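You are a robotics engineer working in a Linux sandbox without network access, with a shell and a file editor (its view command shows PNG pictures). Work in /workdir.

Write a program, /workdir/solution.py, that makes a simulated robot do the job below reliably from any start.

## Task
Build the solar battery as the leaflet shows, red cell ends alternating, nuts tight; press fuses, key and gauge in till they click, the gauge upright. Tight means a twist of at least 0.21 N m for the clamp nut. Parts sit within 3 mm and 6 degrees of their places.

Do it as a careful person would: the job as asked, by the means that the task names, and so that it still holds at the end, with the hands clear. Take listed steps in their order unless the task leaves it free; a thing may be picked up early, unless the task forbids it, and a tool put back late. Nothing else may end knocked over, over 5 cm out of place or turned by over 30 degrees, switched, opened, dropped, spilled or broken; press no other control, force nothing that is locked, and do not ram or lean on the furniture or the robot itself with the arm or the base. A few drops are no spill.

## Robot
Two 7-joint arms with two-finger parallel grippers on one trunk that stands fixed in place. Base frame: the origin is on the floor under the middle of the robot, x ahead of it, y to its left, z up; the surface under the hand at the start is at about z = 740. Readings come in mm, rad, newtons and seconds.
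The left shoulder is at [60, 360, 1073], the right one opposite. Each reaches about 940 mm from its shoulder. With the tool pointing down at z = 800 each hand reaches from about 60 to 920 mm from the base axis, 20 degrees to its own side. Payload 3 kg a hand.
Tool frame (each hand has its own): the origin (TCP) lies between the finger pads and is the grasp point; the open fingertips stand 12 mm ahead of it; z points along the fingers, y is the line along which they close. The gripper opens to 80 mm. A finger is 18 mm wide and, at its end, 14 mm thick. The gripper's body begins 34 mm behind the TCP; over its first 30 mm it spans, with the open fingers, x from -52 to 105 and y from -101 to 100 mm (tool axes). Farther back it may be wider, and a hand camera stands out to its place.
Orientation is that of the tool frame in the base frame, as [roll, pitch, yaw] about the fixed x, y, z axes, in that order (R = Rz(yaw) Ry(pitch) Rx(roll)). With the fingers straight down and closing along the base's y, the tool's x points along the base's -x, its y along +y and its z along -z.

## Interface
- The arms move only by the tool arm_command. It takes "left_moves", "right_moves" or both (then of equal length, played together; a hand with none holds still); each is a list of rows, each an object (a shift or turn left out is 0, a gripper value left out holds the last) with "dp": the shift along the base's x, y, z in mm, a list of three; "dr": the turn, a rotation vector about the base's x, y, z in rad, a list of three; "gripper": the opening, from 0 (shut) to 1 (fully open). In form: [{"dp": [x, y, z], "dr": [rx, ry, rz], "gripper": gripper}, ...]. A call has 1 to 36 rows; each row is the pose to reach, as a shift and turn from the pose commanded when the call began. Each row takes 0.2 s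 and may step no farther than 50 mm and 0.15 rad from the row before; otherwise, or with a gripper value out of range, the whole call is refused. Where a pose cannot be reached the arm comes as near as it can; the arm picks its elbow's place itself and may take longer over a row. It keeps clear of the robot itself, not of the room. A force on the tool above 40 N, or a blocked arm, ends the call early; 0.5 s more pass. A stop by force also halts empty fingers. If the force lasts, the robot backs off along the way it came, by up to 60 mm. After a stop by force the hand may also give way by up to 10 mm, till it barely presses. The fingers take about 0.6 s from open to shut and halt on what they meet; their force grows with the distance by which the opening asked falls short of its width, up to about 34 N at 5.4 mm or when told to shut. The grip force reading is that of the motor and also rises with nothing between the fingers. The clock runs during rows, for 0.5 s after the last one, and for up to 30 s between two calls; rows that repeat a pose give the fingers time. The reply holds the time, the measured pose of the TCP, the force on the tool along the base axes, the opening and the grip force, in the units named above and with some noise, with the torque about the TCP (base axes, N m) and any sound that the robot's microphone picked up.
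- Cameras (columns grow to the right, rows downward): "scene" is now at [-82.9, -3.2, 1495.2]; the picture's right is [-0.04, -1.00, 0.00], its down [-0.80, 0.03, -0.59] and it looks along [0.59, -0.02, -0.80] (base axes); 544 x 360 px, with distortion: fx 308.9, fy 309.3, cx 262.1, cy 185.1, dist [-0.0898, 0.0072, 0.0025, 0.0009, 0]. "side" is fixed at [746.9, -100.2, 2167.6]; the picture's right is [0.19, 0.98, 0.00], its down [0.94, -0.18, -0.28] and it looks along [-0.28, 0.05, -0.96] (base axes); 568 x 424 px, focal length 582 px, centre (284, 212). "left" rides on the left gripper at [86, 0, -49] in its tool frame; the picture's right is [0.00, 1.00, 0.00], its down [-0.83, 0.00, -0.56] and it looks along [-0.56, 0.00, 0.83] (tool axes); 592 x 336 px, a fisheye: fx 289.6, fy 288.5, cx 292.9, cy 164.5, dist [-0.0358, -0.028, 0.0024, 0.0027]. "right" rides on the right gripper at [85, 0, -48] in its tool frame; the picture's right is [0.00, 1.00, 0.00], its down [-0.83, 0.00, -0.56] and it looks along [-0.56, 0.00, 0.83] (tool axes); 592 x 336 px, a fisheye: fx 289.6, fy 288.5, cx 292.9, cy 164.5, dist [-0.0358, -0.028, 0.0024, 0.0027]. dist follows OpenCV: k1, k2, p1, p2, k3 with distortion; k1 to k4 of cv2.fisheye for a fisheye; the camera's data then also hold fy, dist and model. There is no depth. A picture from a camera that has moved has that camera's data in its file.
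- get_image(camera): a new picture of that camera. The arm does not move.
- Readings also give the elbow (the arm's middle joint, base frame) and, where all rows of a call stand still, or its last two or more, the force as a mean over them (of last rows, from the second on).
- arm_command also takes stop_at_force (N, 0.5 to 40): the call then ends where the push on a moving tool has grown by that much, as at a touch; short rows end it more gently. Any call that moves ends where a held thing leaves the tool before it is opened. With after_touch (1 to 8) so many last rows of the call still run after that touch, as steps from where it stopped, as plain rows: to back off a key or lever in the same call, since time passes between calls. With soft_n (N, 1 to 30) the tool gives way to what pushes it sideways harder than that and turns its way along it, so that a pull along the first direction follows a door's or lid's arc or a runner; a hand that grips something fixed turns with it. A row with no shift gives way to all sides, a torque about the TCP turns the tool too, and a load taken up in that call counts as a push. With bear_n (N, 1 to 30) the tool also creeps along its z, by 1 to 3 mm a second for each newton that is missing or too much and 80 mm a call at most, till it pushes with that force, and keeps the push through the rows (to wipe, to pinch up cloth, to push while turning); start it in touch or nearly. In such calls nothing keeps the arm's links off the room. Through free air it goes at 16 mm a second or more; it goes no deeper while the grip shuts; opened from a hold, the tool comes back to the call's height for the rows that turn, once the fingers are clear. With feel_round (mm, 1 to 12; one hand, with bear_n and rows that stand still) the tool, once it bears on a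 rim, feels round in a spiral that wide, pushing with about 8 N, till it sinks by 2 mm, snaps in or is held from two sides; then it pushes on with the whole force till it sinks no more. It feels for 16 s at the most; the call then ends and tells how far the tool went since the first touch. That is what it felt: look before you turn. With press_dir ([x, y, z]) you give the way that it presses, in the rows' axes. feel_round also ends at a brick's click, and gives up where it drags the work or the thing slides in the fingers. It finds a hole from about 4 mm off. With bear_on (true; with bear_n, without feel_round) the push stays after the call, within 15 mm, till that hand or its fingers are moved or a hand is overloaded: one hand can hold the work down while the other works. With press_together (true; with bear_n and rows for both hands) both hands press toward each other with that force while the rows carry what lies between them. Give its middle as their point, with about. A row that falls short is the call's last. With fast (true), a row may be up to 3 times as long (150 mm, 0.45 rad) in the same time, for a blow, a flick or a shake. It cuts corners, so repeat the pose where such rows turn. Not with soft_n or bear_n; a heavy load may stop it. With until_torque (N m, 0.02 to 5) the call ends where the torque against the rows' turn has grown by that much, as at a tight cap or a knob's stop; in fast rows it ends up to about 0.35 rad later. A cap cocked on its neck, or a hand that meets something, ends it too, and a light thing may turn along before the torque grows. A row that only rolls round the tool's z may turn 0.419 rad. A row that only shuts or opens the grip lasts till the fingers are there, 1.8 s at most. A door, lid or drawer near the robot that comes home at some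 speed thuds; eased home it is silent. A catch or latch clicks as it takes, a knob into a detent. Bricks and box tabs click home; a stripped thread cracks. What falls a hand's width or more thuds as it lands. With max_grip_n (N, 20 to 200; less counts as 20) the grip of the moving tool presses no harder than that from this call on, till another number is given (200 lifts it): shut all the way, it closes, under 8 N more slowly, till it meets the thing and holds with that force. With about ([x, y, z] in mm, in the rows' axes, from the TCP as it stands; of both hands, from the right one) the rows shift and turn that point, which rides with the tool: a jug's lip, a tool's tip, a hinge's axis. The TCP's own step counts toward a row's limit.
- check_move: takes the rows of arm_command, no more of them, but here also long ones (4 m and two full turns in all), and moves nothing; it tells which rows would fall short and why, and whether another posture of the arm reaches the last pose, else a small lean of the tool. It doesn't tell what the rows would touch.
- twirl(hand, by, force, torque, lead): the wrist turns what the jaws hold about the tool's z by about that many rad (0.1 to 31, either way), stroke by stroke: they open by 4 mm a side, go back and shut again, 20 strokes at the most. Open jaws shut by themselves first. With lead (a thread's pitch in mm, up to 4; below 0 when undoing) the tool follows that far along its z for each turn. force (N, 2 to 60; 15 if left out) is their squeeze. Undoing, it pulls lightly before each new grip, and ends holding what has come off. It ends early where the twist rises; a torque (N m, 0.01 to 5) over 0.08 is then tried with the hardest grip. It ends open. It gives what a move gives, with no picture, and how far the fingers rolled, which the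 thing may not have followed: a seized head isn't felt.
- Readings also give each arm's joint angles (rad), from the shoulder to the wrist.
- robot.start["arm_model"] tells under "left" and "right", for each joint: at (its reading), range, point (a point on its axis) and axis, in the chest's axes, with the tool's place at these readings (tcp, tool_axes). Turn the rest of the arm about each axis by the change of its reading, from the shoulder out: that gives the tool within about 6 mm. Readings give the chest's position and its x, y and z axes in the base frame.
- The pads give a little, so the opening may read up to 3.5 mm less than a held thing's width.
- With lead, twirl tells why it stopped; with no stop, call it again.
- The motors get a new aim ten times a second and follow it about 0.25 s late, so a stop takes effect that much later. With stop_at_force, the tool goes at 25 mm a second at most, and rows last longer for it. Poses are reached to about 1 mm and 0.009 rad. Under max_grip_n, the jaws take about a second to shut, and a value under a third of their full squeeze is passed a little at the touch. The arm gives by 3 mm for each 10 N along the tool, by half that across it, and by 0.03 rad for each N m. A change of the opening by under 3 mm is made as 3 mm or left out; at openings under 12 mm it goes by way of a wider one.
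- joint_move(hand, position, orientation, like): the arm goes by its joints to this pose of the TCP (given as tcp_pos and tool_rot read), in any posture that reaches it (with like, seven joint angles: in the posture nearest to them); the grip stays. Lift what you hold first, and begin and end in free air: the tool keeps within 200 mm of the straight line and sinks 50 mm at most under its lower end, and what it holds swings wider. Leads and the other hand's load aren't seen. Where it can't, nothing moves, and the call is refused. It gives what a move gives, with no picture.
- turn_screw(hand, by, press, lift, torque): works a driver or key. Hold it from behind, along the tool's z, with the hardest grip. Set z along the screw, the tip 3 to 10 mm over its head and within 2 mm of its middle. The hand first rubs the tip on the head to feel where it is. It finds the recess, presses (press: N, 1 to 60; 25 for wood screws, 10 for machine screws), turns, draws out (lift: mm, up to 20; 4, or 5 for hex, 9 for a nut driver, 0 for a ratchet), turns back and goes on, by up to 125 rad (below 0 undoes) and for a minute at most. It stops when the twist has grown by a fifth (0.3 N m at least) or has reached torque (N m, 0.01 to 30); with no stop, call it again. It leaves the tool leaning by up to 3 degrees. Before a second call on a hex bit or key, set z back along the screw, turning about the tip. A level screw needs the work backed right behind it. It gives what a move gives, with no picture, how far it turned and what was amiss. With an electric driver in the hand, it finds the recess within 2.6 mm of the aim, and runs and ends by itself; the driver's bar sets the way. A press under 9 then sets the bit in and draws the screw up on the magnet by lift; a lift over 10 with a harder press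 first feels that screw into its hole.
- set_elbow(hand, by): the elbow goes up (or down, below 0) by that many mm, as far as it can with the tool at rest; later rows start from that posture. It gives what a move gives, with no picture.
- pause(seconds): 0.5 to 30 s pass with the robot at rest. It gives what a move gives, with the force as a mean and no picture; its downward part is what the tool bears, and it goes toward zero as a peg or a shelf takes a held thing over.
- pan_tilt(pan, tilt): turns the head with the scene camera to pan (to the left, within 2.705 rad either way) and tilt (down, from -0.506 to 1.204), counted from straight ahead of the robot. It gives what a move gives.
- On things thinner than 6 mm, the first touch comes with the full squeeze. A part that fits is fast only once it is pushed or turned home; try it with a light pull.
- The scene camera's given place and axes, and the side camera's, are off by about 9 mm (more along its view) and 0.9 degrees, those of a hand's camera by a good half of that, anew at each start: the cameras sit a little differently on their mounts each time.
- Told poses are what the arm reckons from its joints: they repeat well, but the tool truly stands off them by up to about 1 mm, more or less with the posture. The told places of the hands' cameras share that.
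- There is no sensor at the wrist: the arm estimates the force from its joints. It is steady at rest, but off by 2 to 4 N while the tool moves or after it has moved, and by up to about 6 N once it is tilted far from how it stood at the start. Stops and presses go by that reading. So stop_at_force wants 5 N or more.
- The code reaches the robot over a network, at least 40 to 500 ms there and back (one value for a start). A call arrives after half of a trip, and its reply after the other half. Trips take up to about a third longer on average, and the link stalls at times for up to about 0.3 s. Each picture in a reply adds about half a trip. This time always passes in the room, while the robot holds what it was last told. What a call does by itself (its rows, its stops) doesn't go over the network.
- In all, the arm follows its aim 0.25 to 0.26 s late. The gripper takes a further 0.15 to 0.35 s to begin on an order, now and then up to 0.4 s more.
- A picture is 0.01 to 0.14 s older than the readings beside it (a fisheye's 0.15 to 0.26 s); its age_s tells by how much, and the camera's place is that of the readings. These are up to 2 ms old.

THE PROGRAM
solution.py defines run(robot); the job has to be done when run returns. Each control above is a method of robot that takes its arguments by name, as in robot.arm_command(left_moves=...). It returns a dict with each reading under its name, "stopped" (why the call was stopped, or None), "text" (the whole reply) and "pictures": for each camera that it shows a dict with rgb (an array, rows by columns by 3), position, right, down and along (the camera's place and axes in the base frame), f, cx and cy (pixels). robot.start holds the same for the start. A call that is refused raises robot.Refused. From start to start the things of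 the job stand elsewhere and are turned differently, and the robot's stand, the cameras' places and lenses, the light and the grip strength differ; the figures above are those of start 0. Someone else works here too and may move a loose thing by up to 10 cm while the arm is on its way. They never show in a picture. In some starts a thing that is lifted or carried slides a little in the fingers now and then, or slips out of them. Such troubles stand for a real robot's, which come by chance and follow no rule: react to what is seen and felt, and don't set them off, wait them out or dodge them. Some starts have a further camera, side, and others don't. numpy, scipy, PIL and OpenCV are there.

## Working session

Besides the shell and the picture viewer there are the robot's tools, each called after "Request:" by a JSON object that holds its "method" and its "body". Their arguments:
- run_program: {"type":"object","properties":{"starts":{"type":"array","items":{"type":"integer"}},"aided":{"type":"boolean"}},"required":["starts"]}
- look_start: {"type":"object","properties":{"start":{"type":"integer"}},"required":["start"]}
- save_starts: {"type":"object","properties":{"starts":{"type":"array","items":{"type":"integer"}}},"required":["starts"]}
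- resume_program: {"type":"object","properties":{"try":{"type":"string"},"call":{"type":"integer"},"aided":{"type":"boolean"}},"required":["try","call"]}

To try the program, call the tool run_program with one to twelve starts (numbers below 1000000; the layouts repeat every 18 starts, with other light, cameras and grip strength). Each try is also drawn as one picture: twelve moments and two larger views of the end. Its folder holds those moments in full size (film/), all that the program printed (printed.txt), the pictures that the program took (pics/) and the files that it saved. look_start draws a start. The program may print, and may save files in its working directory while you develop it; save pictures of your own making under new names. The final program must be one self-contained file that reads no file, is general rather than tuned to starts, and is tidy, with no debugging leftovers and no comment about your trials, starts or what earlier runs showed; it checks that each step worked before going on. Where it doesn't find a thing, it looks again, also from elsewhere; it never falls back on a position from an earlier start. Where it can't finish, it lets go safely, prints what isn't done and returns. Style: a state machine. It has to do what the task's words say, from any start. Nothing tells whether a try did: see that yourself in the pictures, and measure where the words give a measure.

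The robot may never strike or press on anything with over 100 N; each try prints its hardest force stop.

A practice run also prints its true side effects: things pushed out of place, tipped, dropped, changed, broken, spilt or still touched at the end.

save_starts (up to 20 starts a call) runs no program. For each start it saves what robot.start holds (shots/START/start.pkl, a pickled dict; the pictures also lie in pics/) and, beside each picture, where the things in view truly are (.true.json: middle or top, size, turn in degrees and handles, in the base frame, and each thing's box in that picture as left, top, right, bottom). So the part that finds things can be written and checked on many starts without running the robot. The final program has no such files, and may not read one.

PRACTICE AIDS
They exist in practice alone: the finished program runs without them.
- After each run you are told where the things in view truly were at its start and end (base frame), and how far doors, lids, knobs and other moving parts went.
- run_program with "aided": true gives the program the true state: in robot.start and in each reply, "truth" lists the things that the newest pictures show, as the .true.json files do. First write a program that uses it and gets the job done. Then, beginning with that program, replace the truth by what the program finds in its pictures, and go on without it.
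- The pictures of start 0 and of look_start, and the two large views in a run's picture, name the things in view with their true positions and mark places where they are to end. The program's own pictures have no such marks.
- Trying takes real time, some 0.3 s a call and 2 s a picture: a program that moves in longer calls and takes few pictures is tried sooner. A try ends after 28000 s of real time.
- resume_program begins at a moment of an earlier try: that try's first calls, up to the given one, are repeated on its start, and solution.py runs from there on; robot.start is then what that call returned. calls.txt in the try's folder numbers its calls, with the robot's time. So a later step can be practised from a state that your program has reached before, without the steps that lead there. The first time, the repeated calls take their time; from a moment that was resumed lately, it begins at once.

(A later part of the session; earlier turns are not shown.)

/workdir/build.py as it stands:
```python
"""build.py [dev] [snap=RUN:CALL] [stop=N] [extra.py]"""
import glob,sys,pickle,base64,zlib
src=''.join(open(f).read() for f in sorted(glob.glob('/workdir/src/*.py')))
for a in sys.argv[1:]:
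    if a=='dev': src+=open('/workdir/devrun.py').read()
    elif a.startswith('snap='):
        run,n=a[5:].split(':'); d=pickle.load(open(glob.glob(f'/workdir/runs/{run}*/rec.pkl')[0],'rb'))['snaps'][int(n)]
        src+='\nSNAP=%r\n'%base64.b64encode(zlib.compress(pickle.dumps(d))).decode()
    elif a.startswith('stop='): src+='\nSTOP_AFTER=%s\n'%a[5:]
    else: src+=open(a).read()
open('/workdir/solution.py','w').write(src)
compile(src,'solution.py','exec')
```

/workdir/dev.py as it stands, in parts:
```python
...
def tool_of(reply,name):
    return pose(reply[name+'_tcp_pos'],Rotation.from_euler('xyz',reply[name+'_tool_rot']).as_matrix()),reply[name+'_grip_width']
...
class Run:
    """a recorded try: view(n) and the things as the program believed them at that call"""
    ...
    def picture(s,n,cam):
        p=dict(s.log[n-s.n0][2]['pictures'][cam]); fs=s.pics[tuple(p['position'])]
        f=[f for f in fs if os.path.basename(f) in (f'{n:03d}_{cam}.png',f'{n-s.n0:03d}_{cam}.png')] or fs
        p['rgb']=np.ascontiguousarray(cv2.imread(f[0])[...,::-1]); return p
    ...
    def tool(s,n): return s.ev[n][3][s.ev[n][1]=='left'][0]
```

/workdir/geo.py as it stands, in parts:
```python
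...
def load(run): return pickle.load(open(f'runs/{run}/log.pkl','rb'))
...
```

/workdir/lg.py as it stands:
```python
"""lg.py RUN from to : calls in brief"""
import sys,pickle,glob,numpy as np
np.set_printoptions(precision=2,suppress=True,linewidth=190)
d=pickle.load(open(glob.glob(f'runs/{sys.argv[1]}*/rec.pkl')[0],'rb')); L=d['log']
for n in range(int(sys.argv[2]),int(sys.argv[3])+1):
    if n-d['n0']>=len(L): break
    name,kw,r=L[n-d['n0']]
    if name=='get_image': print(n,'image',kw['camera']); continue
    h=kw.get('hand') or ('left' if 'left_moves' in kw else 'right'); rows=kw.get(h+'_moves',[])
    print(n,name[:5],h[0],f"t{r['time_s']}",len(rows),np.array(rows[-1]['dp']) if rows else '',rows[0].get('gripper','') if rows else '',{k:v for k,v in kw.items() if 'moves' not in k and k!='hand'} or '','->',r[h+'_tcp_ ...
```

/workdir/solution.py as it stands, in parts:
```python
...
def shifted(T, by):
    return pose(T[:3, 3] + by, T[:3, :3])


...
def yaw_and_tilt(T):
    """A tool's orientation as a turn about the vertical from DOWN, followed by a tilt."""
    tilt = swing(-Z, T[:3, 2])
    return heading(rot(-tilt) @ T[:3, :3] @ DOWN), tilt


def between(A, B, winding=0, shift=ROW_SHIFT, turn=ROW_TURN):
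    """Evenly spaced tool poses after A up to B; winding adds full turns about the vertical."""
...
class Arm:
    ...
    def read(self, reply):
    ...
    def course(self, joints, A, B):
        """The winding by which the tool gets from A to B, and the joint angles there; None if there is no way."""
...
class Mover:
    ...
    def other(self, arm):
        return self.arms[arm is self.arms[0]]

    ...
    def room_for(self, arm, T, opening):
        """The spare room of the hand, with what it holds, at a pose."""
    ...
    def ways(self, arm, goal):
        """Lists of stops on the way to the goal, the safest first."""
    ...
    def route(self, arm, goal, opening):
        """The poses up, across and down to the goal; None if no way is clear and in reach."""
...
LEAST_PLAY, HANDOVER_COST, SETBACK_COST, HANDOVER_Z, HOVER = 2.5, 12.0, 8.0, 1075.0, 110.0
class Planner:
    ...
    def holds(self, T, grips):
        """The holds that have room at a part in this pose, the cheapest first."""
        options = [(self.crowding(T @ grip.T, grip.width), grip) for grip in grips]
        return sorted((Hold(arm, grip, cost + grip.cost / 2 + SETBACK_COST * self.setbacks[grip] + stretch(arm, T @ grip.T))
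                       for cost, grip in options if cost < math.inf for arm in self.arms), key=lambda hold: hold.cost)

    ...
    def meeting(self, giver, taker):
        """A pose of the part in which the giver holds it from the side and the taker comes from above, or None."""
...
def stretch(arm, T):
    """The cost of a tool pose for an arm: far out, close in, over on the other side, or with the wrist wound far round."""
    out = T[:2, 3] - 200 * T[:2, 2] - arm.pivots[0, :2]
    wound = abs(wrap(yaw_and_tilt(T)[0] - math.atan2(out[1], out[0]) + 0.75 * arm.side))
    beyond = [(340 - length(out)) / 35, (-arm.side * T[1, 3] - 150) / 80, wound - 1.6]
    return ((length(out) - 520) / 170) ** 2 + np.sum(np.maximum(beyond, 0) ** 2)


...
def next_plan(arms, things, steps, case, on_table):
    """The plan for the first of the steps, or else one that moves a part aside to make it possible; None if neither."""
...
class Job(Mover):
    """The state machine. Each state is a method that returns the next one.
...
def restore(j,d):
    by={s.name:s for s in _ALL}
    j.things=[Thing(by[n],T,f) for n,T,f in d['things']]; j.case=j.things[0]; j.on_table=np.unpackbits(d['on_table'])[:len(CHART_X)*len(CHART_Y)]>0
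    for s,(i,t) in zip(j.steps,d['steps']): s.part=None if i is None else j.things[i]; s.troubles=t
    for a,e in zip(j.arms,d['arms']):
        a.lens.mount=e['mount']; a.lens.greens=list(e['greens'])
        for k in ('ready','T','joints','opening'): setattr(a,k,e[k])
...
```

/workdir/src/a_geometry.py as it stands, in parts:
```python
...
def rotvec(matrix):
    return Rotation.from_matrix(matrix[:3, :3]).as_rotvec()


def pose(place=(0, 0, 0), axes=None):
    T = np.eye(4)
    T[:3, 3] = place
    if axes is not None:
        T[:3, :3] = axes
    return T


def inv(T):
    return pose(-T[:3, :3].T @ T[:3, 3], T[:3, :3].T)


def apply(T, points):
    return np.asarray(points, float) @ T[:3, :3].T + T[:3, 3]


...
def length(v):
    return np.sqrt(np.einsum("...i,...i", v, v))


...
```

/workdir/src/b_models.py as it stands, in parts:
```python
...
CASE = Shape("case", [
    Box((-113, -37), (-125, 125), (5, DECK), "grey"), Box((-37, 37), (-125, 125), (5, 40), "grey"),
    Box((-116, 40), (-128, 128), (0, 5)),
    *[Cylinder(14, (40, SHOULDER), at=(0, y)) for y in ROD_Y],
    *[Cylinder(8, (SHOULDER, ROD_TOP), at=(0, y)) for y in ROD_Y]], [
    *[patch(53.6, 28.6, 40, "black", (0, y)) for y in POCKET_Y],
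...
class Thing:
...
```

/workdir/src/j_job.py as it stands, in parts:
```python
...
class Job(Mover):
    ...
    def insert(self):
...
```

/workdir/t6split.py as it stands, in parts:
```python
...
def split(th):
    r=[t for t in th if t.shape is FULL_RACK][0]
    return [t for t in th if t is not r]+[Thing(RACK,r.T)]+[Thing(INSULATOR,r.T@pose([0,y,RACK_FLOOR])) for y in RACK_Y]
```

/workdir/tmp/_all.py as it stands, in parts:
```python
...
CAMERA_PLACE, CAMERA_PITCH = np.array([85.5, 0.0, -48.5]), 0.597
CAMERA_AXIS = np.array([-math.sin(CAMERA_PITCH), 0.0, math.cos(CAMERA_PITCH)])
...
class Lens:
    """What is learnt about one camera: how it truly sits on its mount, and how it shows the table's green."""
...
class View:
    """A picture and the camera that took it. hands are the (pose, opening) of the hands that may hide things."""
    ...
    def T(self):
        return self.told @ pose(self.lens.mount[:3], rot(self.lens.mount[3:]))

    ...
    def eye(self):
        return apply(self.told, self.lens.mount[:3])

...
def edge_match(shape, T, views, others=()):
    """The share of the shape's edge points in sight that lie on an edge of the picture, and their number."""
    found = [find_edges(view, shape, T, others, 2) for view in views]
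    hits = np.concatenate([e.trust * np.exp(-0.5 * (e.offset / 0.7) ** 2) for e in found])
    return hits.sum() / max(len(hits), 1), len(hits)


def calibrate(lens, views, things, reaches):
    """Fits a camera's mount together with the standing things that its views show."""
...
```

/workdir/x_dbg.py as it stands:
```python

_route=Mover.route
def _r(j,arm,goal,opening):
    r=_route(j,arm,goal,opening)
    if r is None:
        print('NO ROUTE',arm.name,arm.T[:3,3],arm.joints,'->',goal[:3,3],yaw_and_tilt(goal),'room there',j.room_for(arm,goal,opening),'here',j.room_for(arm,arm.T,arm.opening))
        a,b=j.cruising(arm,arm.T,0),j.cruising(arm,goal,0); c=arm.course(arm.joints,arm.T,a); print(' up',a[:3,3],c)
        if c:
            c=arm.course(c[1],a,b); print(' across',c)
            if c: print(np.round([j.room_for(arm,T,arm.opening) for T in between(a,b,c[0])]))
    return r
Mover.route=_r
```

```bash
cd /workdir && python3 lg.py 015_start9 168 174; python3 lg.py 015_start9 383 388; python3 lg.py 015_start9 450 456; python3 - <<'E'
import pickle
d=pickle.load(open('runs/015_start9/rec.pkl','rb')); print(d['log'][453][2]['text']); print(d['log'][386][2]['text'][-300:])
E
```

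```text
168 arm_c r t330.8 9 [  0.23   0.52 -31.52]  {'stop_at_force': 8} -> [632.0, -201.8, 756.4]  F [-0.2, 0.0, -0.9] w 52.5 0.1 
169 image right
170 arm_c r t333.6 3 [0. 0. 0.] 0.0  -> [632.2, -201.8, 756.6]  F [-0.1, -0.3, -0.8] w 33.3 27.1 
171 image right
172 arm_c r t335.9 6 [  0.   0. 110.]   -> [631.8, -202.3, 865.0]  F [-0.1, 0.1, 0.1] w 0.0 19.5 stopped in row 6 (ri
173 arm_c r t337.8 3 [0. 0. 0.] 0.5  -> [631.5, -202.4, 865.0]  F [-0.6, -0.3, -0.7] w 40.0 0.1 
174 arm_c l t339.6 5 [ 0.  0. 70.]   -> [420.4, 489.3, 1149.2]  F [-1.8, -0.3, -0.6] w 39.4 0.1 
383 image right
384 arm_c r t723.3 3 [0. 0. 0.] 0.0  -> [334.6, 362.0, 835.7]  F [-0.6, -0.4, -0.6] w 52.0 26.7 
385 image right
386 arm_c r t725.6 6 [  0.   0. 110.]   -> [334.2, 361.6, 919.5]  F [-0.9, -0.3, 0.0] w 0.0 21.3 stopped in row 4 (ri
387 arm_c r t727.6 3 [0. 0. 0.] 0.725  -> [334.3, 361.7, 919.4]  F [-0.8, -0.3, -0.2] w 57.8 0.0 
388 arm_c l t729.5 5 [ 0.  0. 70.]   -> [419.4, 730.8, 1150.2]  F [-3.1, 0.5, -0.6] w 70.1 0.1 
450 image right
451 arm_c r t847.0 3 [0. 0. 0.] 0.0  -> [424.5, -256.6, 756.9]  F [-0.8, -0.4, 0.7] w 14.4 27.1 
452 image right
453 arm_c r t849.1 6 [  0.   0. 110.]   -> [424.1, -257.4, 835.5]  F [-0.3, -1.2, -0.1] w 0.0 18.8 stopped in row 4 (ri
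454 arm_c r t850.9 3 [0. 0. 0.] 0.2625  -> [424.0, -257.3, 835.4]  F [-0.5, -1.3, 0.1] w 21.0 0.1 
455 arm_c r t852.9 6 [ 0.   0.  96.7]   -> [424.1, -257.8, 932.6]  F [-1.6, -0.9, -0.9] w 21.0 0.1 
456 arm_c l t854.6 5 [ 0.  0. 70.]   -> [420.0, 733.3, 1149.7]  F [-0.6, 2.2, -0.9] w 70.1 0.1 
time_s: 849.1
left_tcp_pos: [420.3, 733.6, 1079.8]
left_tool_rot: [-3.136, 0.0, -3.14]
left_contact_force: [-1.9, 0.7, -0.2]
left_torque: [0.1, -0.29, 0.03]
left_grip_width: 70.1
left_grip_force: 0.1
left_joint angles: [-0.337, -0.099, -0.456, 2.15, -0.045, 1.086, -0.768]
left_elbow: [87.8, 408.0, 1394.9]
right_tcp_pos: [424.1, -257.4, 835.5]
right_tool_rot: [3.138, 0.003, -2.953]
right_contact_force: [-0.3, -1.2, -0.1]
right_torque: [0.04, -0.11, -0.09]
right_grip_width: 0.0
right_grip_force: 18.8
right_joint angles: [0.175, 0.047, 0.098, 2.796, -0.003, 0.297, 0.086]
right_elbow: [154.0, -334.9, 1385.2]
right joints allow a turn about the tool's z of: [1.92, -3.665]
chest position: [0.3, -0.1, 1073.1]
chest axes: [[1.0, -0.0001, -0.0002], [0.0001, 1.0, 0.0], [0.0002, 0.0, 1.0]]
head pan, tilt: [-0.073, 0.918]
stopped in row 4 (right hand): the held thing left the tool; the commanded pose is now the measured one
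llow a turn about the tool's z of: [4.363, -1.571]
chest position: [-0.0, -0.2, 1073.1]
chest axes: [[1.0, 0.0, 0.0001], [0.0, 1.0, 0.0001], [-0.0001, -0.0001, 1.0]]
head pan, tilt: [-0.073, 0.92]
stopped in row 4 (right hand): the held thing left the tool; the commanded pose is now the measured one
```

```bash
cd /workdir && for r in 19 24 7 10 12; do echo == $r; grep -v "^\.\.\.\." runs/015_start$r/printed.txt | awk '!(s==$0){print} {s=$0}' | grep -E "^[a-z ]+: |felt|FOUND|MISSING|twirl|calls" | cut -c1-150 | head -24; done
```

```text
== 19
red fuse: the red fuse is not where it was
    FOUND red fuse [ 549. -493.  744.] up [-1. -0. -0.] 0.81
    felt [1.7  0.16 4.93] [-2.4  1.4  1. ]
yellow fuse: there is no way to the meeting place
    FOUND yellow fuse [ 559. -259.  744.] up [-1. -0. -0.] 0.65
    felt [ 0.37 -0.15  5.07] [ 0.1 -2.7 -0.4]
key: it does not go home
    FOUND key [ 562. -259.  757.] up [ 0.  1. -0.] 0.57
    FOUND red terminal [ 594. -274.  749.] up [-1. -0.  0.] 0.7
key: no hand can take it to its place
not done: key, gauge, insulating plate, insulating plate, insulating plate, cell, cell, cell, cell, link, link, link, red terminal, black terminal, pr
calls 289 cpu 92 done 3 troubles [('red fuse', 1), ('yellow fuse', 1), ('key', 7)]
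== 24
    FOUND cell [438. 365. 798.] up [-0.  0.  1.] 0.83
red fuse: the red fuse is not where it was
    FOUND red fuse [ 504. -412.  744.] up [-1.  0. -0.] 0.84
    felt [ 0.8  -1.79  2.81] [-1.4  0.6  1.5]
    felt [-0.22  1.09  4.59] [-0.6 -0.6  2.3]
    FOUND pressure plate [480. 520. 746.] up [0. 0. 1.] 0.88
    felt [-1.09  1.67  4.08] [-0.6 -0.7  1.5]
    FOUND key [ 419. -239.  750.] up [-0.95 -0.   -0.31] 0.57
    felt [ 2.8  -2.08 -1.65] [-0.6 -1.4  2.2]
    FOUND link [ 700. -261.  749.] up [0. 0. 1.] 0.66
      [577] twirl: fingers rolled: 17.104 | strokes: 6
    twirl False [ 0.56 -1.14  5.68]
      [579] twirl: fingers rolled: 16.755 | strokes: 6
    twirl False [ 0.96 -1.54  2.48]
      [581] twirl: fingers rolled: 4.259 | strokes: 5 | stopped: the twist at the wrist rose to the torque asked for
    twirl True [ 0.16 -0.74  1.58]
      [604] twirl: fingers rolled: 19.722 | strokes: 7
    twirl False [ 0.64 -0.26  4.07]
nut: the left arm was stopped: out of reach
nut: the left arm was stopped: out of reach
nut: the left arm was stopped: out of reach
nut: the left arm was stopped: out of reach
nut: the left arm was stopped: out of reach
nut: the left arm was stopped: out of reach
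== 7
    felt [-1.63  2.87  7.94] [1.2 0.  1.2]
    felt [0.32 2.11 2.96] [ 0.9 -0.7  1.2]
    felt [ 0.65 -1.74  5.04] [-0.8  0.4  0.9]
    FOUND key [ 320. -360.  750.] up [-0.95 -0.   -0.31] 0.68
    felt [-0.08  2.74 -0.49] [-1.4 -0.3  1.3]
    felt [-2.09 -0.34 -0.61] [-0.9 -0.7  0.6]
    felt [-0.93 -0.62 -0.27] [-0.1  0.1  1. ]
    felt [-1.77 -0.6   0.05] [-0.4  1.6  5.2]
cell: there is no way to the cell
    FOUND cell [298. 223. 799.] up [-0. -0.  1.] 0.57
    felt [-0.07  1.69 -0.46] [ 0.2 -1.6 -2.1]
      [558] twirl: fingers rolled: 17.104 | strokes: 6
    twirl False [-1.11  0.29  7.6 ]
      [560] twirl: fingers rolled: 17.104 | strokes: 6
    twirl False [-1.11  0.19  4.3 ]
      [562] twirl: fingers rolled: 6.336 | strokes: 7 | stopped: the twist at the wrist rose to the torque asked for
    twirl True [-1.11  0.19  3.5 ]
nut: the right arm was stopped: out of reach
nut: the right arm was stopped: out of reach
nut: the right arm was stopped: out of reach
nut: the right arm was stopped: out of reach
nut: the right arm was stopped: out of reach
nut: the right arm was stopped: out of reach
nut: the right arm was stopped: out of reach
== 10
    felt [ 1.01 -0.48  3.61] [1.2 0.8 2.2]
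    felt [-0.5   1.94 -0.07] [-0.6 -0.9  0.4]
    FOUND nut [ 480. -100.  748.] up [-0. -0.  1.] 0.68
      [549] twirl: fingers rolled: 19.722 | strokes: 7
    twirl False [-0.65  0.02  7.68]
nut: the left arm was stopped: out of reach
    MISSING ['nut']
nut: it is nowhere to be seen
    MISSING ['nut']
    FOUND nut [ 933. -549.  755.] up [-1.  0.  0.] 0.55
    FOUND nut [ 560. -100.  748.] up [-0. -0.  1.] 0.72
    felt [-0.33 -3.45 21.13] [0.1 0.5 4.7]
nut: it does not go in
    FOUND nut [422. -60. 748.] up [-0.  0.  1.] 0.54
    felt [ 1.58 -2.7  21.28] [1.3 2.4 3.9]
nut: it does not go in
    FOUND nut [421. -60. 748.] up [-0.  0.  1.] 0.63
    felt [-1.74 -2.63 21.56] [ 1.2 -1.3  4.3]
nut: it does not go in
    FOUND nut [421. -61. 748.] up [-0.  0.  1.] 0.67
    felt [-0.88 -2.39 20.57] [0.2 0.8 2.9]
nut: it does not go in
    FOUND nut [420. -60. 748.] up [-0.  0.  1.] 0.69
    felt [ 0.62 -3.49 20.71] [2.5 0.4 5.4]
== 12
yellow fuse: the yellow fuse is not where it was
    FOUND yellow fuse [ 412. -398.  744.] up [-1. -0. -0.] 0.88
    FOUND key [ 559. -360.  750.] up [-0.95  0.   -0.31] 0.6
    FOUND link [600. 220. 749.] up [-0.  0.  1.] 0.78
      [562] twirl: fingers rolled: 19.199 | strokes: 7
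    twirl False [-0.05 -0.35  4.87]
nut: the right arm was stopped: out of reach
nut: the right arm was stopped: out of reach
nut: the right arm was stopped: out of reach
nut: the right arm was stopped: out of reach
nut: the right arm was stopped: out of reach
nut: the right arm was stopped: out of reach
nut: the right arm was stopped: out of reach
nut: the right arm was stopped: out of reach
nut: the right arm was stopped: out of reach
nut: the right arm was stopped: out of reach
calls 581 cpu 63 done 18 troubles [('yellow fuse', 1), ('nut', 10)]
```

```bash
cd /workdir && grep -v "^\.\.\.\." runs/015_start19/printed.txt | awk '!(s==$0){print} {s=$0}' | cut -c1-170 | sed -n '8,90p'
```

```text
    sight 61 [ 0.1  0.1 -0.2] [-0.2 -0.4  0.1] 0.8
    sight 64 [ 0.7 -0.6  0.5] [-0.2 -0.3  0. ] 0.7
    in hand 66 [-0.5 -0.   0. ] 1.1 w 28.3 0.38 0.55
    in hand 72 [-1.6  0.3 -0.5] -4.7 w 28.3 0.46 0.62
    sight 75 [-1.2 -1.2 -0.4] [0.3 0.1 0. ] 0.86
    sight 77 [-0.2 -0.4 -0.6] [-0.8 -0.1 -0.8] 0.82
    sight 80 [ 0.3 -0.2  0.5] [-1.  -0.5  0.1] 0.81
    in hand 84 [-1.1  0.1  1. ] 0.2 w 8.3 0.69 0.75
    in hand 89 [-2.  -0.4  2. ] -1.3 w 8.3 0.61 0.83
    case [-0.16 -0.55 -0.01] (np.float64(0.784778476491938), 326)
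    in hand 91 [-3.  -0.3  3. ] 0.9 w 8.3 0.68 0.81
    case [-0.05 -0.52  0.  ] (np.float64(0.7041351061137563), 596)
    sunk [ 0.    0.06 11.43] [ 0.3 -0.6  1.6]
      [94] arm_command: the left went: [1.0, 0.5, -3.8] | stopped in row 3 (left hand): it sank and bears again, or is held from two sides
    felt [1.7  0.16 4.93] [-2.4  1.4  1. ]
      [96] arm_command: heard: snap
    pressed [ 1.5  -0.64  0.23] [-3.8  2.1  7.6]
    case [ 0.05 -0.62  0.17] (np.float64(0.6787433706234445), 506)
    check [ 0.22 -0.86 -1.72] [0.2 0.4 0.2] 0.85
@101 blue fuse at [713. -86. 744.] right w29 p[-10.   0.  15.] z[ 0.99  0.   -0.15] > w29 p[ 1.  0. 37.] z[-0.3  -0.   -0.96] to [539.  52. 760.] yaw -0.0 cpu 30
    sight 106 [ 0.7  0.1 -0.1] [ 0.1  0.  -0.4] 0.8
    sight 108 [ 0.4 -0.2 -1.7] [-0.  -0.   0.5] 0.79
    sight 111 [-0.2  0.3  0.5] [-0.   0.2 -0.2] 0.79
    in hand 113 [ 0.5  0.  -0.3] 0.2 w 28.3 0.76 0.76
    in hand 116 [-0.4  0.  -0.2] 0.4 w 28.3 0.58 0.69
    sight 118 [-0.3 -1.5 -0.6] [-2.1  0.1 -0.2] 0.8
    sight 120 [-0.1  0.   0.1] [-0.2  0.1 -0.1] 0.78
    sight 123 [0.  0.3 0.5] [-0.4 -0.1  0. ] 0.73
    in hand 127 [-0.7 -0.1  0.2] 5.5 w 28.3 0.65 0.82
    in hand 132 [-0.6  0.1  0.6] 6.8 w 28.3 0.66 0.83
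    case [-0.17  0.06 -0.14] (np.float64(0.7163930966985828), 694)
    in hand 134 [-0.5  0.   0.5] 5.6 w 28.3 0.69 0.85
    case [-0.22 -0.01 -0.19] (np.float64(0.6811666382616574), 1183)
    sunk [ 1.07 -0.92  6.46] [ 0.7 -0.1  0.1]
      [137] arm_command: heard: snap
    pressed [ 0.77 -0.42 -0.34] [-0.1  0.2  9.6]
    case [-0.3  -0.2  -0.14] (np.float64(0.6925503795927678), 1094)
    check [ 1.09 -0.12 -0.5 ] [ 0.1 -2.6  0.6] 0.83
@142 yellow fuse at [ 385. -128.  744.] right w29 p[-11.   0.  17.] z[0.96 0.   0.3 ] > w9 p[ 0.  0. 30.] z[ 0.  0. -1.] to [539.   6. 760.] yaw -1.6 cpu 32
    sight 145 [ 0.  -0.3 -1.2] [-0.2  0.  -0.4] 0.82
    sight 147 [-0.2 -0.4  0.9] [0.  0.1 0. ] 0.74
    sight 150 [-0.   0.1  0. ] [-0.   0.2  0.2] 0.65
    in hand 152 [-2.5  0.7  1.2] 0.5 w 28.1 0.35 0.54
yellow fuse: there is no way to the meeting place
    in hand 157 [-2.   0.9  1.4] 0.6 w 28.1 0.49 0.7
    FOUND yellow fuse [ 559. -259.  744.] up [-1. -0. -0.] 0.65
@163 yellow fuse at [ 559. -259.  744.] right w29 p[-10.   0.  12.] z[0.99 0.   0.15] > w9 p[ 0.  0. 30.] z[ 0.  0. -1.] to [539.   6. 760.] yaw -1.6 cpu 35
    sight 167 [ 0.6 -0.2 -0.8] [-0.   0.1  0. ] 0.86
    sight 169 [-0.2  0.6  0.3] [-0.   0.  -0.1] 0.79
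    sight 172 [ 0.1 -0.  -0.1] [-0.  -0.2  0.1] 0.76
    in hand 174 [-0.1  1.1  0. ] -1.3 w 28.1 0.39 0.61
    in hand 177 [-0.6  0.   0.2] -0.2 w 28.1 0.71 0.73
    sight 180 [-0.6 -0.1 -0.5] [ 0.6 -1.5 -0.6] 0.88
    sight 182 [ 0.3 -0.1  1.8] [-0.  -0.2  0.1] 0.87
    sight 185 [-0.1 -0.  -0.2] [ 0.2 -0.2  0.1] 0.91
    in hand 189 [-0.4  0.5  0.3] -0.2 w 8.3 0.59 0.83
    in hand 194 [-1.6  0.2  1.2] -2.8 w 8.3 0.54 0.67
    case [ 0.16 -0.22 -0.05] (np.float64(0.8730722698146778), 415)
    in hand 196 [-1.2 -0.1  1. ] -2.3 w 8.3 0.63 0.67
    case [ 0.15 -0.04  0.26] (np.float64(0.8483523214599604), 786)
    sunk [ 0.31 -0.74  5.34] [-1.  -0.3  0.3]
      [199] arm_command: heard: snap
    pressed [ 0.41 -1.44 -0.76] [-0.2 -0.4  9. ]
    case [ 0.3  -0.17  0.2 ] (np.float64(0.8605748839180692), 686)
    check [ 0.18 -0.98 -0.75] [-1.2 -0.5 -0.5] 0.74
@204 key at [ 560. -342.  750.] right w34 p[-8.  0. 23.] z[0.95 0.   0.31] > w9 p[ 0.  0. 34.] z[ 0.  0. -1.] to [539. -46. 756.] yaw -1.6 cpu 37
    sight 209 [ 0.4 -0.3 -1.2] [-0.2  0.3  0.5] 0.77
    sight 211 [-0.   0.5 -0.5] [-0.3  0.2  0.2] 0.76
    sight 214 [-0.3 -0.3  0.7] [-0.2  0.3 -0.2] 0.74
    in hand 216 [-0.4  0.8 -0.3] -1.0 w 33.0 0.46 0.8
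    in hand 219 [-2.9  0.7  1.6] -1.2 w 33.0 0.51 0.68
    sight 221 [-1.5 -0.4 -0.8] [1.3 0.4 0.2] 0.79
    sight 223 [-0.3  0.1  0. ] [ 0.9  0.4 -0.3] 0.84
    sight 226 [ 0.3 -0.1 -0.3] [-0.3 -0.1  0.3] 0.79
    in hand 230 [-2.   0.1  0.9] -1.8 w 8.3 0.63 0.74
    in hand 235 [-2.4 -0.3  4.7] 3.6 w 8.1 0.45 0.67
    case [ 0.64 -0.04  0.54] (np.float64(0.8166639280587252), 371)
    in hand 237 [-2.9 -0.8  4.8] 2.4 w 8.1 0.41 0.68
    case [ 0.4  -0.12  0.63] (np.float64(0.7855096004019729), 683)
    sunk [ 0.37  0.05 19.37] [-0.5  1.7  0.2]
      [240] arm_command: the left went: [0.1, 0.1, -0.9] | heard: snap | stopped in row 3 (left hand): it sank and bears again, or is held from two sides
    felt [ 0.37 -0.15  5.07] [ 0.1 -2.7 -0.4]
    pressed [ 0.47 -0.25  4.97] [-4.   1.2 10.5]
```

```bash
cd /workdir && export OMP_NUM_THREADS=1 OPENBLAS_NUM_THREADS=1 && cat > tmp/q.py <<'E'
import sys; sys.path.insert(0,'/workdir')
from dev import *
R=Run('015_start9')
print([ (k) for k in R.log[171][2]], R.log[171][2]['pictures']['right'].keys())
out=[]
for n in sorted(R.ev):
    cam=R.ev[n][1]; p=R.log[n][2]['pictures'][cam]
    u,_,vt=np.linalg.svd(np.array([p['right'],p['down'],p['along']],float).T); told=pose(p['position'],u@vt)
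    rel=inv(R.tool(n))@told
    if cam=='right': out.append(np.r_[n,rel[:3,3],np.degrees(rotvec(rel@inv(pose(axes=np.array([[0,1,0],[-math.cos(CAMERA_PITCH),0,-math.sin(CAMERA_PITCH)],CAMERA_AXIS]).T))))])
out=np.array(out); print(np.median(out,0)); d=out[:,1:]-np.median(out[:,1:],0); print(d.std(0),np.abs(d).max(0)); print(np.c_[out[:,0],d][np.argsort(-length(d[:,:3]))[:8]])
print(R.log[171][2]['pictures']['right'])
E
python3 tmp/q.py
```

```text
['stopped', 'text', 'taken', 'pictures'] dict_keys(['position', 'right', 'down', 'along', 'f', 'cx', 'cy', 'fy', 'dist', 'model', 'age_s'])
[230.    85.97   0.52 -47.7   -0.04  -0.02   0.07]
[0.71 0.62 0.3  0.06 0.05 0.05] [1.53 1.53 1.5  0.22 0.11 0.14]
[[464.    -1.43  -1.23  -0.63   0.02  -0.04   0.07]
 [403.    -1.53  -0.92  -0.14   0.     0.05   0.01]
 [466.    -1.45  -0.91  -0.52   0.02   0.03   0.04]
 [383.    -1.13  -1.2    0.54   0.04   0.    -0.  ]
 [380.    -1.4   -1.    -0.07   0.07  -0.02   0.04]
 [406.    -1.18  -1.12  -0.22   0.09  -0.03  -0.01]
 [193.     0.13   0.63  -1.5    0.16   0.03  -0.06]
 [458.     0.42  -1.53  -0.11  -0.02  -0.01  -0.09]]
{'position': array([ 596.3, -287.3,  789.7]), 'right': array([-0.93,  0.38, -0.  ]), 'down': array([0.27, 0.67, 0.69]), 'along': array([ 0.26,  0.64, -0.72]), 'f': 289.6, 'cx': 292.9, 'cy': 164.5, 'fy': 288.5, 'dist': array([-0.04, -0.03,  0.  ,  0.  ]), 'model': 'fisheye', 'age_s': 0.197}
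```

```bash
cd /workdir && export OMP_NUM_THREADS=1 OPENBLAS_NUM_THREADS=1 && cat > tmp/q.py <<'E'
import sys; sys.path.insert(0,'/workdir')
from dev import *
R=Run('015_start9')
for n in sorted(R.ev):
    if not (374<n<470): continue
    cam=R.ev[n][1]; p=R.log[n][2]['pictures'][cam]
    u,_,vt=np.linalg.svd(np.array([p['right'],p['down'],p['along']],float).T); told=pose(p['position'],u@vt)
    rel=inv(R.tool(n))@told
    print(n,cam,rel[:3,3], R.tool(n)[:3,3], 'base diff', R.tool(n)[:3,:3]@(rel[:3,3]-[85.5,0,-48]))
print(R.log[171][2]['text'],R.log[171][2]['taken'])
for c in ('left','right'):
    p=R.log[0][2]['pictures'][c]; T=tool_of(R.log[0][2],c)[0]; print(apply(inv(T),p['position']))
E
python3 tmp/q.py
```

```text
378 right [ 84.9   -0.52 -47.8 ] [336.2 361.  946. ] base diff [-0.71  0.35 -0.2 ]
380 right [ 84.57  -0.48 -47.77] [334.4 361.5 874.8] base diff [-1.03  0.22 -0.23]
383 right [ 84.84  -0.68 -47.16] [334.6 361.8 835.9] base diff [-0.83  0.48 -0.83]
385 right [ 84.93  -0.62 -47.45] [334.6 362.  835.7] base diff [-0.72  0.46 -0.54]
393 left [ 86.06  -0.43 -48.15] [344.4 339.7 944.9] base diff [-0.57  0.18  0.39]
395 left [ 86.43  -0.21 -48.29] [315.1 361.3 945.3] base diff [-0.81 -0.22  0.55]
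397 left [ 86.05   0.56 -48.24] [344.  381.3 945.6] base diff [-0.67 -0.08  0.48]
401 right [ 84.94  -0.47 -47.62] [336.1 363.3 946.8] base diff [-0.59  0.34 -0.46]
403 right [ 84.44  -0.4  -47.84] [336.2 363.8 875.4] base diff [-1.1   0.14 -0.31]
406 right [ 84.79  -0.59 -47.92] [336.4 363.9 837.3] base diff [-0.82  0.41 -0.16]
408 right [ 84.85  -0.54 -47.97] [336.5 363.8 837.5] base diff [-0.75  0.37 -0.11]
411 right [ 85.42   1.05 -47.66] [519.  -65.5 948.1] base diff [-1.05  0.02 -0.35]
413 right [ 85.49   0.93 -47.61] [518.8 -66.6 896.3] base diff [-0.93 -0.05 -0.39]
419 right [ 85.28   0.96 -47.75] [519.4 -64.4 845.9] base diff [-0.96  0.19 -0.28]
421 right [ 84.96   0.95 -47.69] [519.  -64.9 921.2] base diff [-0.95  0.49 -0.38]
425 right [ 86.37  -0.71 -47.73] [ 439.2 -488.8  866.6] base diff [-1.09  0.26 -0.27]
427 right [ 86.65  -0.61 -47.37] [ 440.3 -489.1  796.1] base diff [-1.19  0.54 -0.64]
430 right [ 86.87  -0.57 -47.86] [ 440.  -490.3  756.8] base diff [-1.28  0.74 -0.14]
432 right [ 86.69  -0.47 -47.75] [ 440.  -490.5  756.8] base diff [-1.09  0.66 -0.24]
435 right [ 85.51   0.96 -47.67] [535.7  44.6 952.9] base diff [-0.96 -0.   -0.33]
437 right [ 85.44   0.89 -47.7 ] [533.9  44.3 900.9] base diff [-0.89  0.06 -0.3 ]
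441 right [ 85.23   0.95 -47.73] [534.8  44.5 872.9] base diff [-0.95  0.26 -0.27]
443 right [ 85.33   0.65 -47.53] [534.3  44.6 947.9] base diff [-0.65  0.16 -0.47]
445 right [ 86.77   0.31 -47.51] [ 425.4 -256.8  867. ] base diff [-1.3   0.07 -0.5 ]
447 right [ 86.43   0.51 -47.73] [ 424.  -257.7  796.4] base diff [-1.01  0.32 -0.27]
450 right [ 86.88   0.02 -47.73] [ 424.6 -256.6  756.8] base diff [-1.36 -0.24 -0.27]
452 right [ 86.78   0.   -47.73] [ 424.5 -256.6  756.9] base diff [-1.26 -0.24 -0.27]
458 right [ 86.39  -1.01 -47.82] [ 415.3 -240.7  945.7] base diff [-1.31  0.35  0.08]
460 right [ 86.38   0.52 -47.5 ] [ 406.6 -257.8  945.4] base diff [-0.99  0.52 -0.22]
462 right [ 85.71   1.35 -47.64] [ 416.2 -273.4  945.7] base diff [-1.35  0.33 -0.28]
464 right [ 84.54  -0.7  -48.33] [ 713.2 -265.4  868.9] base diff [-1.11  0.51 -0.12]
466 right [ 84.52  -0.38 -48.23] [ 713.6 -266.5  799.7] base diff [-1.02  0.24 -0.22]
taken 
[ 86.3   -0.06 -48.4 ]
[ 86.4    0.34 -47.8 ]
```

```bash
cd /workdir && export OMP_NUM_THREADS=1 OPENBLAS_NUM_THREADS=1 && cat > tmp/q.py <<'E'
import sys; sys.path.insert(0,'/workdir')
from dev import *
for r in (9,19,24,7,10,12):
  R=Run(f'015_start{r}')
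  for side in ('right','left'):
    A=[];B=[];N=[]
    for n in sorted(R.ev):
        cam=R.ev[n][1]
        if cam!=side: continue
        p=R.log[n][2]['pictures'][cam]; T=R.tool(n)
        A.append(np.hstack([np.eye(3),T[:3,:3]])); B.append(p['position']-T[:3,3]); N.append(n)
    A=np.array(A);B=np.array(B); x=np.linalg.lstsq(A.reshape(-1,6),B.ravel(),rcond=None)[0]; res=B-A@x
    k=np.array(N)<45; y=np.linalg.lstsq(A[k].reshape(-1,6),B[k].ravel(),rcond=None)[0]
    print(r,side,len(A),'b',x[:3],'c',x[3:],'res',res.std(0),np.abs(res).max(0),'survey only',y)
E
python3 tmp/q.py
```

```text
9 right 91 b [-1.    0.27 -0.84] c [ 85.7   -0.01 -48.54] res [0.17 0.16 0.17] [0.52 0.48 0.52] survey only [ -0.81   0.18  -0.74  85.69   0.07 -48.38]
9 left 87 b [-0.45 -0.18 -0.47] c [ 85.96   0.04 -48.81] res [0.16 0.18 0.2 ] [0.53 0.76 0.61] survey only [ -0.47  -0.17   0.14  85.78  -0.02 -48.24]
19 right 49 b [-0.5   1.01 -0.93] c [ 86.03   0.02 -48.97] res [0.17 0.19 0.14] [0.6  0.57 0.31] survey only [ -0.51   0.96  -0.87  86.1    0.15 -48.93]
19 left 43 b [-0.42  0.16 -0.63] c [ 85.97   0.06 -48.91] res [0.17 0.2  0.19] [0.39 0.48 0.61] survey only [ -0.52   0.24  -0.32  85.79   0.04 -48.62]
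24 right 105 b [-0.11  1.24 -1.09] c [ 86.01  -0.02 -49.02] res [0.16 0.18 0.19] [0.36 0.57 0.48] survey only [ -0.15   1.33  -0.76  85.81  -0.07 -48.7 ]
24 left 119 b [-0.44  0.34 -0.76] c [ 85.98  -0.   -48.96] res [0.16 0.23 0.19] [0.47 1.06 0.89] survey only [ -0.41   0.38  -1.1   86.08  -0.21 -49.39]
7 right 127 b [-0.01 -1.11 -0.71] c [ 85.96  -0.01 -48.74] res [0.21 0.18 0.16] [0.59 0.8  0.36] survey only [ -0.05  -1.03  -0.92  85.99  -0.12 -48.86]
7 left 73 b [ 0.29 -0.32 -0.67] c [ 85.97   0.01 -48.99] res [0.17 0.15 0.17] [0.42 0.34 0.59] survey only [  0.4   -0.32  -0.89  86.05   0.05 -49.12]
10 right 72 b [ 1.08 -0.09 -0.95] c [ 85.97   0.02 -48.92] res [0.15 0.15 0.16] [0.41 0.4  0.32] survey only [  1.16  -0.12  -0.92  86.02   0.02 -48.89]
10 left 198 b [ 0.34  0.33 -0.52] c [ 85.98   0.02 -48.8 ] res [0.17 0.19 0.18] [0.62 0.71 1.16] survey only [  0.33   0.2   -0.37  85.95   0.12 -48.64]
12 right 120 b [ 0.56  0.76 -0.87] c [ 85.96   0.   -48.95] res [0.19 0.18 0.16] [0.79 0.45 0.45] survey only [  0.54   0.68  -1.12  85.95   0.08 -49.23]
12 left 89 b [-0.09  0.44 -0.51] c [ 85.96   0.07 -48.91] res [0.19 0.17 0.16] [0.46 0.55 0.5 ] survey only [ -0.11   0.41  -0.52  85.97   0.07 -48.92]
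```

```bash
cd /workdir && export OMP_NUM_THREADS=1 OPENBLAS_NUM_THREADS=1 && cat > tmp/q.py <<'E'
import sys; sys.path.insert(0,'/workdir')
from dev import *
for r in (9,19,24,7,10,12):
  R=Run(f'015_start{r}'); first=min(R.snaps); case0=R.snaps[first]['things'][0][1]
  for mode in (0,1):
    out={}
    for side in ('right','left'):
        ns=[n for n in sorted(R.ev) if n<=first and R.ev[n][1]==side][-7:]
        L=Lens(); L.mount=R.snaps[first]['arms'][side=='left']['mount'].copy(); V=[]
        for n in ns:
            p=R.picture(n,side)
            if mode: p['position']=apply(R.tool(n),[86,0,-49])
            V.append(View(p,L,R.ev[n][3]))
        c=Thing(CASE,case0.copy()); calibrate(L,V,[c],(2,2,1.5,1.5)); out[side]=(c.T[:3,3],L.mount[:3],edge_match(CASE,c.T,V)[0])
    print(r,'tcp' if mode else 'cam','right-left',out['right'][0]-out['left'][0],'z',round(out['right'][0][2],2),round(out['left'][0][2],2),out['right'][1],out['left'][1],round(out['right'][2],3),round(out['left'][2],3))
E
python3 tmp/q.py
```

```text
9 cam right-left [-0.83  0.28 -0.1 ] z 739.39 739.5 [  1.56   3.95 -13.19] [ 2.83 -2.32  4.44] 0.724 0.758
9 tcp right-left [-0.37 -0.04  0.27] z 739.64 739.37 [  1.08   3.67 -12.21] [ 2.8  -2.51  5.21] 0.737 0.759
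19 cam right-left [ 0.3   0.57 -0.18] z 739.55 739.73 [ 3.93 -1.62 -0.07] [ 2.71  4.55 -2.05] 0.781 0.791
19 tcp right-left [ 0.24 -0.05  0.17] z 740.05 739.88 [ 4.12 -1.75  0.33] [ 2.68  4.36 -1.35] 0.78 0.785
24 cam right-left [-0.58  0.25 -0.92] z 738.68 739.6 [-7.91  0.22  7.85] [-1.09 -0.93  2.36] 0.775 0.784
24 tcp right-left [-0.8  -0.66 -0.88] z 739.31 740.19 [-8.23 -0.16  8.29] [-1.04 -0.68  2.39] 0.759 0.79
7 cam right-left [-0.23 -0.97 -0.68] z 738.36 739.04 [-4.76 -0.01 -6.87] [ 1.01 -0.27 -3.68] 0.804 0.731
7 tcp right-left [ 0.01 -0.34 -0.36] z 738.95 739.31 [-4.85  0.14 -6.67] [ 1.22 -0.48 -3.31] 0.794 0.718
10 cam right-left [ 1.11 -0.55 -0.23] z 738.96 739.19 [ -0.17   3.6  -11.08] [ 4.6 -2.8  0.6] 0.744 0.666
10 tcp right-left [ 0.54 -0.39  0.54] z 739.58 739.05 [ -0.28   3.48 -10.94] [ 4.93 -2.61  1.03] 0.76 0.664
12 cam right-left [ 0.84  0.04 -0.05] z 739.08 739.13 [-0.19  1.37  3.93] [2.13 2.06 2.21] 0.757 0.762
12 tcp right-left [ 0.32 -0.2   0.12] z 739.57 739.45 [-0.36  1.05  4.28] [2.07 2.02 2.36] 0.76 0.747
```

```bash
cd /workdir && export OMP_NUM_THREADS=1 OPENBLAS_NUM_THREADS=1 && cp -r src old/src_ctx5_start && grep -B3 -A3 "no way to the cell" runs/015_start7/printed.txt | cut -c1-170; python3 build.py dev snap=015_start19:142 stop=3 x_dbg.py && python3 smoke.py 1 2>&1 | cut -c1-220 | grep -v "^\.\.\." | head -20
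```

```text
    case [ 0.64 -0.28  0.5 ] (np.float64(0.6825787428715583), 243)
    check [ 0.24  0.69 -0.11] [ 0.7 -0.1 -0.2] 0.57
@387 cell at [298. 224. 798.] right w52 p[ 0.  0. 96.] z[ 0.  0. -1.] to [520. -66. 747.] yaw 1.6 cpu 54
cell: there is no way to the cell
    FOUND cell [298. 223. 799.] up [-0. -0.  1.] 0.57
@396 cell at [298. 223. 799.] right w52 p[ 0. -0. 97.] z[ 0.    0.15 -0.99] to [520. -66. 747.] yaw 1.6 cpu 57
    sight 399 [ 1.7 -0.2 -2.2] [-0.  -0.4 -2.2] 0.87
@142 yellow fuse at [ 385. -128.  744.] right w29 p[-11.   0.  17.] z[0.96 0.   0.3 ] > w9 p[ 0.  0. 30.] z[ 0.  0. -1.] to [539.   6. 760.] yaw -1.6 cpu 1
      [177] arm_command: heard: snap
STOP at call 182
calls 182 cpu 2 done 3 troubles [('red fuse', 1)]
start 1 calls 27 rows 223
```

```bash
cd /workdir && export OMP_NUM_THREADS=1 OPENBLAS_NUM_THREADS=1 && cat > rehearse.py <<'E'
"""job_at(RUN, snap_call, call): the Job as it was (things from the snapshot, arms from the log)"""
import sys,types,pickle,glob,os
os.system('cd /workdir; cp solution.py tmp/_keep.py; python3 build.py dev; cp solution.py tmp/_devsol.py; cp tmp/_keep.py solution.py')
mod=types.ModuleType('solution'); sys.modules['solution']=mod; G=mod.__dict__
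exec(compile(open('/workdir/tmp/_devsol.py').read(),'/workdir/tmp/_devsol.py','exec'),G); G['OFFLINE']=True; globals().update({k:v for k,v in G.items() if not k.startswith('__')})
def job_at(run,snap,call=None):
    d=pickle.load(open(glob.glob(f'/workdir/runs/{run}*/rec.pkl')[0],'rb')); s=d['snaps'][snap]
    class Rb: start=s['start']; Refused=KeyError; n=snap; snaps={}; events=[]
    j=Job(Rb); restore(j,s); j.log=d['log']; j.n0=d['n0']
    if call: state_at(j,call)
    return j
def state_at(j,call):
    r=[r for _,_,r in j.log[:call+1-j.n0] if 'left_tcp_pos' in r][-1]
    for a in j.arms: a.read(r)
def todo(j): return [s for s in j.steps if not s.part]
E
cat > tmp/q.py <<'E'
import sys; sys.path.insert(0,'/workdir')
from rehearse import *
def why(j,arm,goal,opening):
    print('route',j.route(arm,goal,opening) is not None,'from',arm.T[:3,3],yaw_and_tilt(arm.T),arm.joints,'to',goal[:3,3],yaw_and_tilt(goal),'room',j.room_for(arm,goal,opening),j.room_for(arm,arm.T,arm.opening),'stretch',stretch(arm,goal),'usual',arm.course(*arm.ready,goal))
    for stops in list(j.ways(arm,goal))[:3]:
        joints,at=arm.joints,arm.T
        for s in stops:
            c=arm.course(joints,at,s); print('   ',s[:3,3],c and c[0],c and c[1],c and round(min(j.room_for(arm,T,arm.opening) for T in between(at,s,c[0])),1))
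            if not c: break
            joints,at=c[1],s
        print()
j=job_at('015_start19',142); p=next_plan(j.arms,j.things,todo(j),j.case,j.on_table); state_at(j,154)
a=p.holds[0].arm; a.held=p.part; a.in_hand=inv(p.holds[0].grip.T); a.held.T=a.T@a.in_hand
why(j,a,p.holds[1].meeting@inv(a.in_hand),a.opening); print(j.other(a).T[:3,3],a.limits.T)
j=job_at('015_start7',387); p=next_plan(j.arms,j.things,todo(j),j.case,j.on_table); state_at(j,389); a=p.holds[0].arm
why(j,a,shifted(p.part.T@p.holds[0].grip.T,Z*HOVER),70); print(j.other(a).T[:3,3])
E
python3 tmp/q.py; python3 lg.py 015_start19 152 156;  python3 lg.py 015_start7 386 392
```

```text
route False from [ 384.8 -128.1  865.4] (1.4845486158363717, array([ 0.29, -0.02,  0.  ])) [ 1.82 -0.05 -1.17  2.79  0.74  0.25 -1.55] to [ 426.02  -10.23 1075.  ] (1.2000000000000002, array([ 1.74, -0.68,  0.  ])) room 20.0 20.0 stretch 1.0873167099341878 usual (0, array([ 1.39, -0.16, -0.88,  2.75,  2.44,  1.41, -2.92]))
    [ 384.8  -128.1   935.77] 0 [ 1.56 -0.53 -1.15  2.8  -0.51  0.47 -0.61] 20.0
    [ 426.02  -10.23 1075.  ] None None None

    [ 384.8  -128.1   935.77] 0 [ 1.56 -0.53 -1.15  2.8  -0.51  0.47 -0.61] 20.0
    [ 314.8  -128.1   935.77] None None None

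    [ 384.8  -128.1   935.77] 0 [ 1.56 -0.53 -1.15  2.8  -0.51  0.47 -0.61] 20.0
    [ 450.    -69.17 1075.  ] 0 [ 1.35 -0.24 -0.68  2.27 -0.17  1.07  0.77] 20.0
    [ 426.02  -10.23 1075.  ] None None None

[ 419.8  489.9 1150.3] [[-2.86 -1.73 -2.86  0.1  -2.86 -0.58 -3.65]
 [ 2.86  1.73  2.86  3.04  2.86  3.12  2.08]]
route True from [ 419.7 -490.5 1149.8] (0.0015926535897931144, array([ 0.,  0., -0.])) [-0.09 -0.57 -0.21  2.41 -0.12  1.29 -0.24] to [298.09 223.99 945.92] (-0.4310183270867803, array([-0., -0.,  0.])) room 20.0 20.0 stretch 1.8646032241969062 usual (0, array([ 0.82,  0.41,  0.4 ,  1.88, -0.2 ,  0.89,  1.75]))
    [ 419.7 -490.5 1149.8] 0 [-0.09 -0.57 -0.21  2.41 -0.12  1.29 -0.24] 20.0
    [298.09 223.99 945.92] None None None

    [ 419.7 -490.5 1149.8] 0 [-0.09 -0.57 -0.21  2.41 -0.12  1.29 -0.24] 20.0
    [ 349.7 -490.5 1149.8] 0 [-0.14 -0.8  -0.22  2.55 -0.16  1.38 -0.26] 20.0
    [228.09 223.99 945.92] 0 [-1.4  -0.36  2.67  1.97  0.21  0.86  1.58] 20.0
    [298.09 223.99 945.92] 0 [-1.51 -0.43  2.65  1.88  0.25  0.9   1.45] 20.0
    [298.09 223.99 945.92] 0 [-1.51 -0.43  2.65  1.88  0.25  0.9   1.45] 20.0

    [ 419.7 -490.5 1149.8] 0 [-0.09 -0.57 -0.21  2.41 -0.12  1.29 -0.24] 20.0
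    [ 450.   -133.25 1149.8 ] 0 [ 0.15 -0.36  0.33  2.23  0.12  1.26  0.42] 20.0
    [298.09 223.99 945.92] None None None

[ 419.9  593.7 1080.2]
152 image right
153 arm_c r t285.1 6 [  0.   0. 110.]   -> [384.7, -128.3, 865.5]  F [1.4, 0.0, -2.0] w 28.1 38.1 
154 arm_c l t286.9 5 [ 0.  0. 70.]   -> [419.8, 489.9, 1150.3]  F [0.5, -0.1, -1.7] w 34.3 0.1 
155 arm_c r t288.5 5 [ 0.   0.  70.8]   -> [384.4, -129.5, 936.1]  F [1.6, -0.4, -1.0] w 28.1 37.6 
156 arm_c r t293.3 19 [ 175.23 -130.66 -110.01]   -> [559.6, -259.2, 825.4]  F [0.3, 0.4, -0.9] w 28.1 38.0 
386 arm_c l t680.2 5 [ 0.  0. 75.]   -> [520.3, -21.6, 917.5]  F [-2.1, -1.4, 1.1] w 69.9 0.0 
387 image left
388 arm_c l t685.2 18 [-100.3   615.59  162.5 ]   -> [419.9, 593.8, 1080.2]  F [-1.2, -2.2, 0.5] w 69.9 0.0 
389 arm_c r t686.9 5 [ 0.  0. 70.]   -> [419.7, -490.5, 1149.8]  F [0.4, 0.4, 0.9] w 69.9 0.0 
390 arm_c l t688.5 5 [ 0.  0. 70.]   -> [420.2, 593.9, 1150.3]  F [-3.0, -2.0, 0.6] w 69.9 0.0 
391 arm_c l t691.5 12 [-130.32 -353.75 -204.65]   -> [289.3, 239.5, 945.6]  F [-1.1, 0.8, 0.9] w 69.9 0.1 
392 image left
```

```bash
cd /workdir && python3 - <<'E'
import pickle
d=pickle.load(open('runs/015_start12/rec.pkl','rb'))
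for n in (562,563,564,565,566):
    name,kw,r=d['log'][n]; print(n,name,r['right_tcp_pos'],r['right_tool_rot'],r['right_joint angles'],r['right_grip_width']); print('   ',[l for l in r['text'].split('\n') if not l.startswith(('left','right_','chest','head','time'))])
E
```

```text
562 twirl [620.2, 60.0, 908.5] [-3.129, 0.0, 1.738] [0.771, 0.651, -0.157, 1.555, 0.124, 0.956, 1.976] 44.5
    ['fingers rolled: 19.199', 'strokes: 7']
563 arm_command [620.1, 60.1, 908.5] [-3.136, 0.01, 1.126] [1.525, 1.515, -1.613, 1.464, 1.513, 1.628, 2.075] 44.5
    ['right hand out of reach, approached as far as the arm can: row 5 (row 5: joint 7 at its end (1 is at the shoulder); short by 0.0 mm and 0.052 rad)', "right joints allow a turn about the tool's z of: [0.0, -5.76]"]
564 arm_command [620.0, 60.5, 908.8] [-3.135, 0.01, 1.126] [1.525, 1.515, -1.613, 1.461, 1.513, 1.63, 2.077] 44.5
    []
565 arm_command [618.3, 61.5, 951.5] [-3.138, 0.009, 1.134] [1.517, 1.517, -1.709, 1.443, 1.527, 1.721, 2.072] 44.5
    ['right hand out of reach, approached as far as the arm can: row 3 (row 3: joint 7 at its end (1 is at the shoulder); short by 10.0 mm and 0.0 rad)', "right joints allow a turn about the tool's z of: [0.0, -5.76]"]
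566 arm_command [618.3, 61.4, 951.4] [-3.138, 0.009, 1.134] [1.517, 1.517, -1.709, 1.443, 1.527, 1.723, 2.072] 44.5
    []
```

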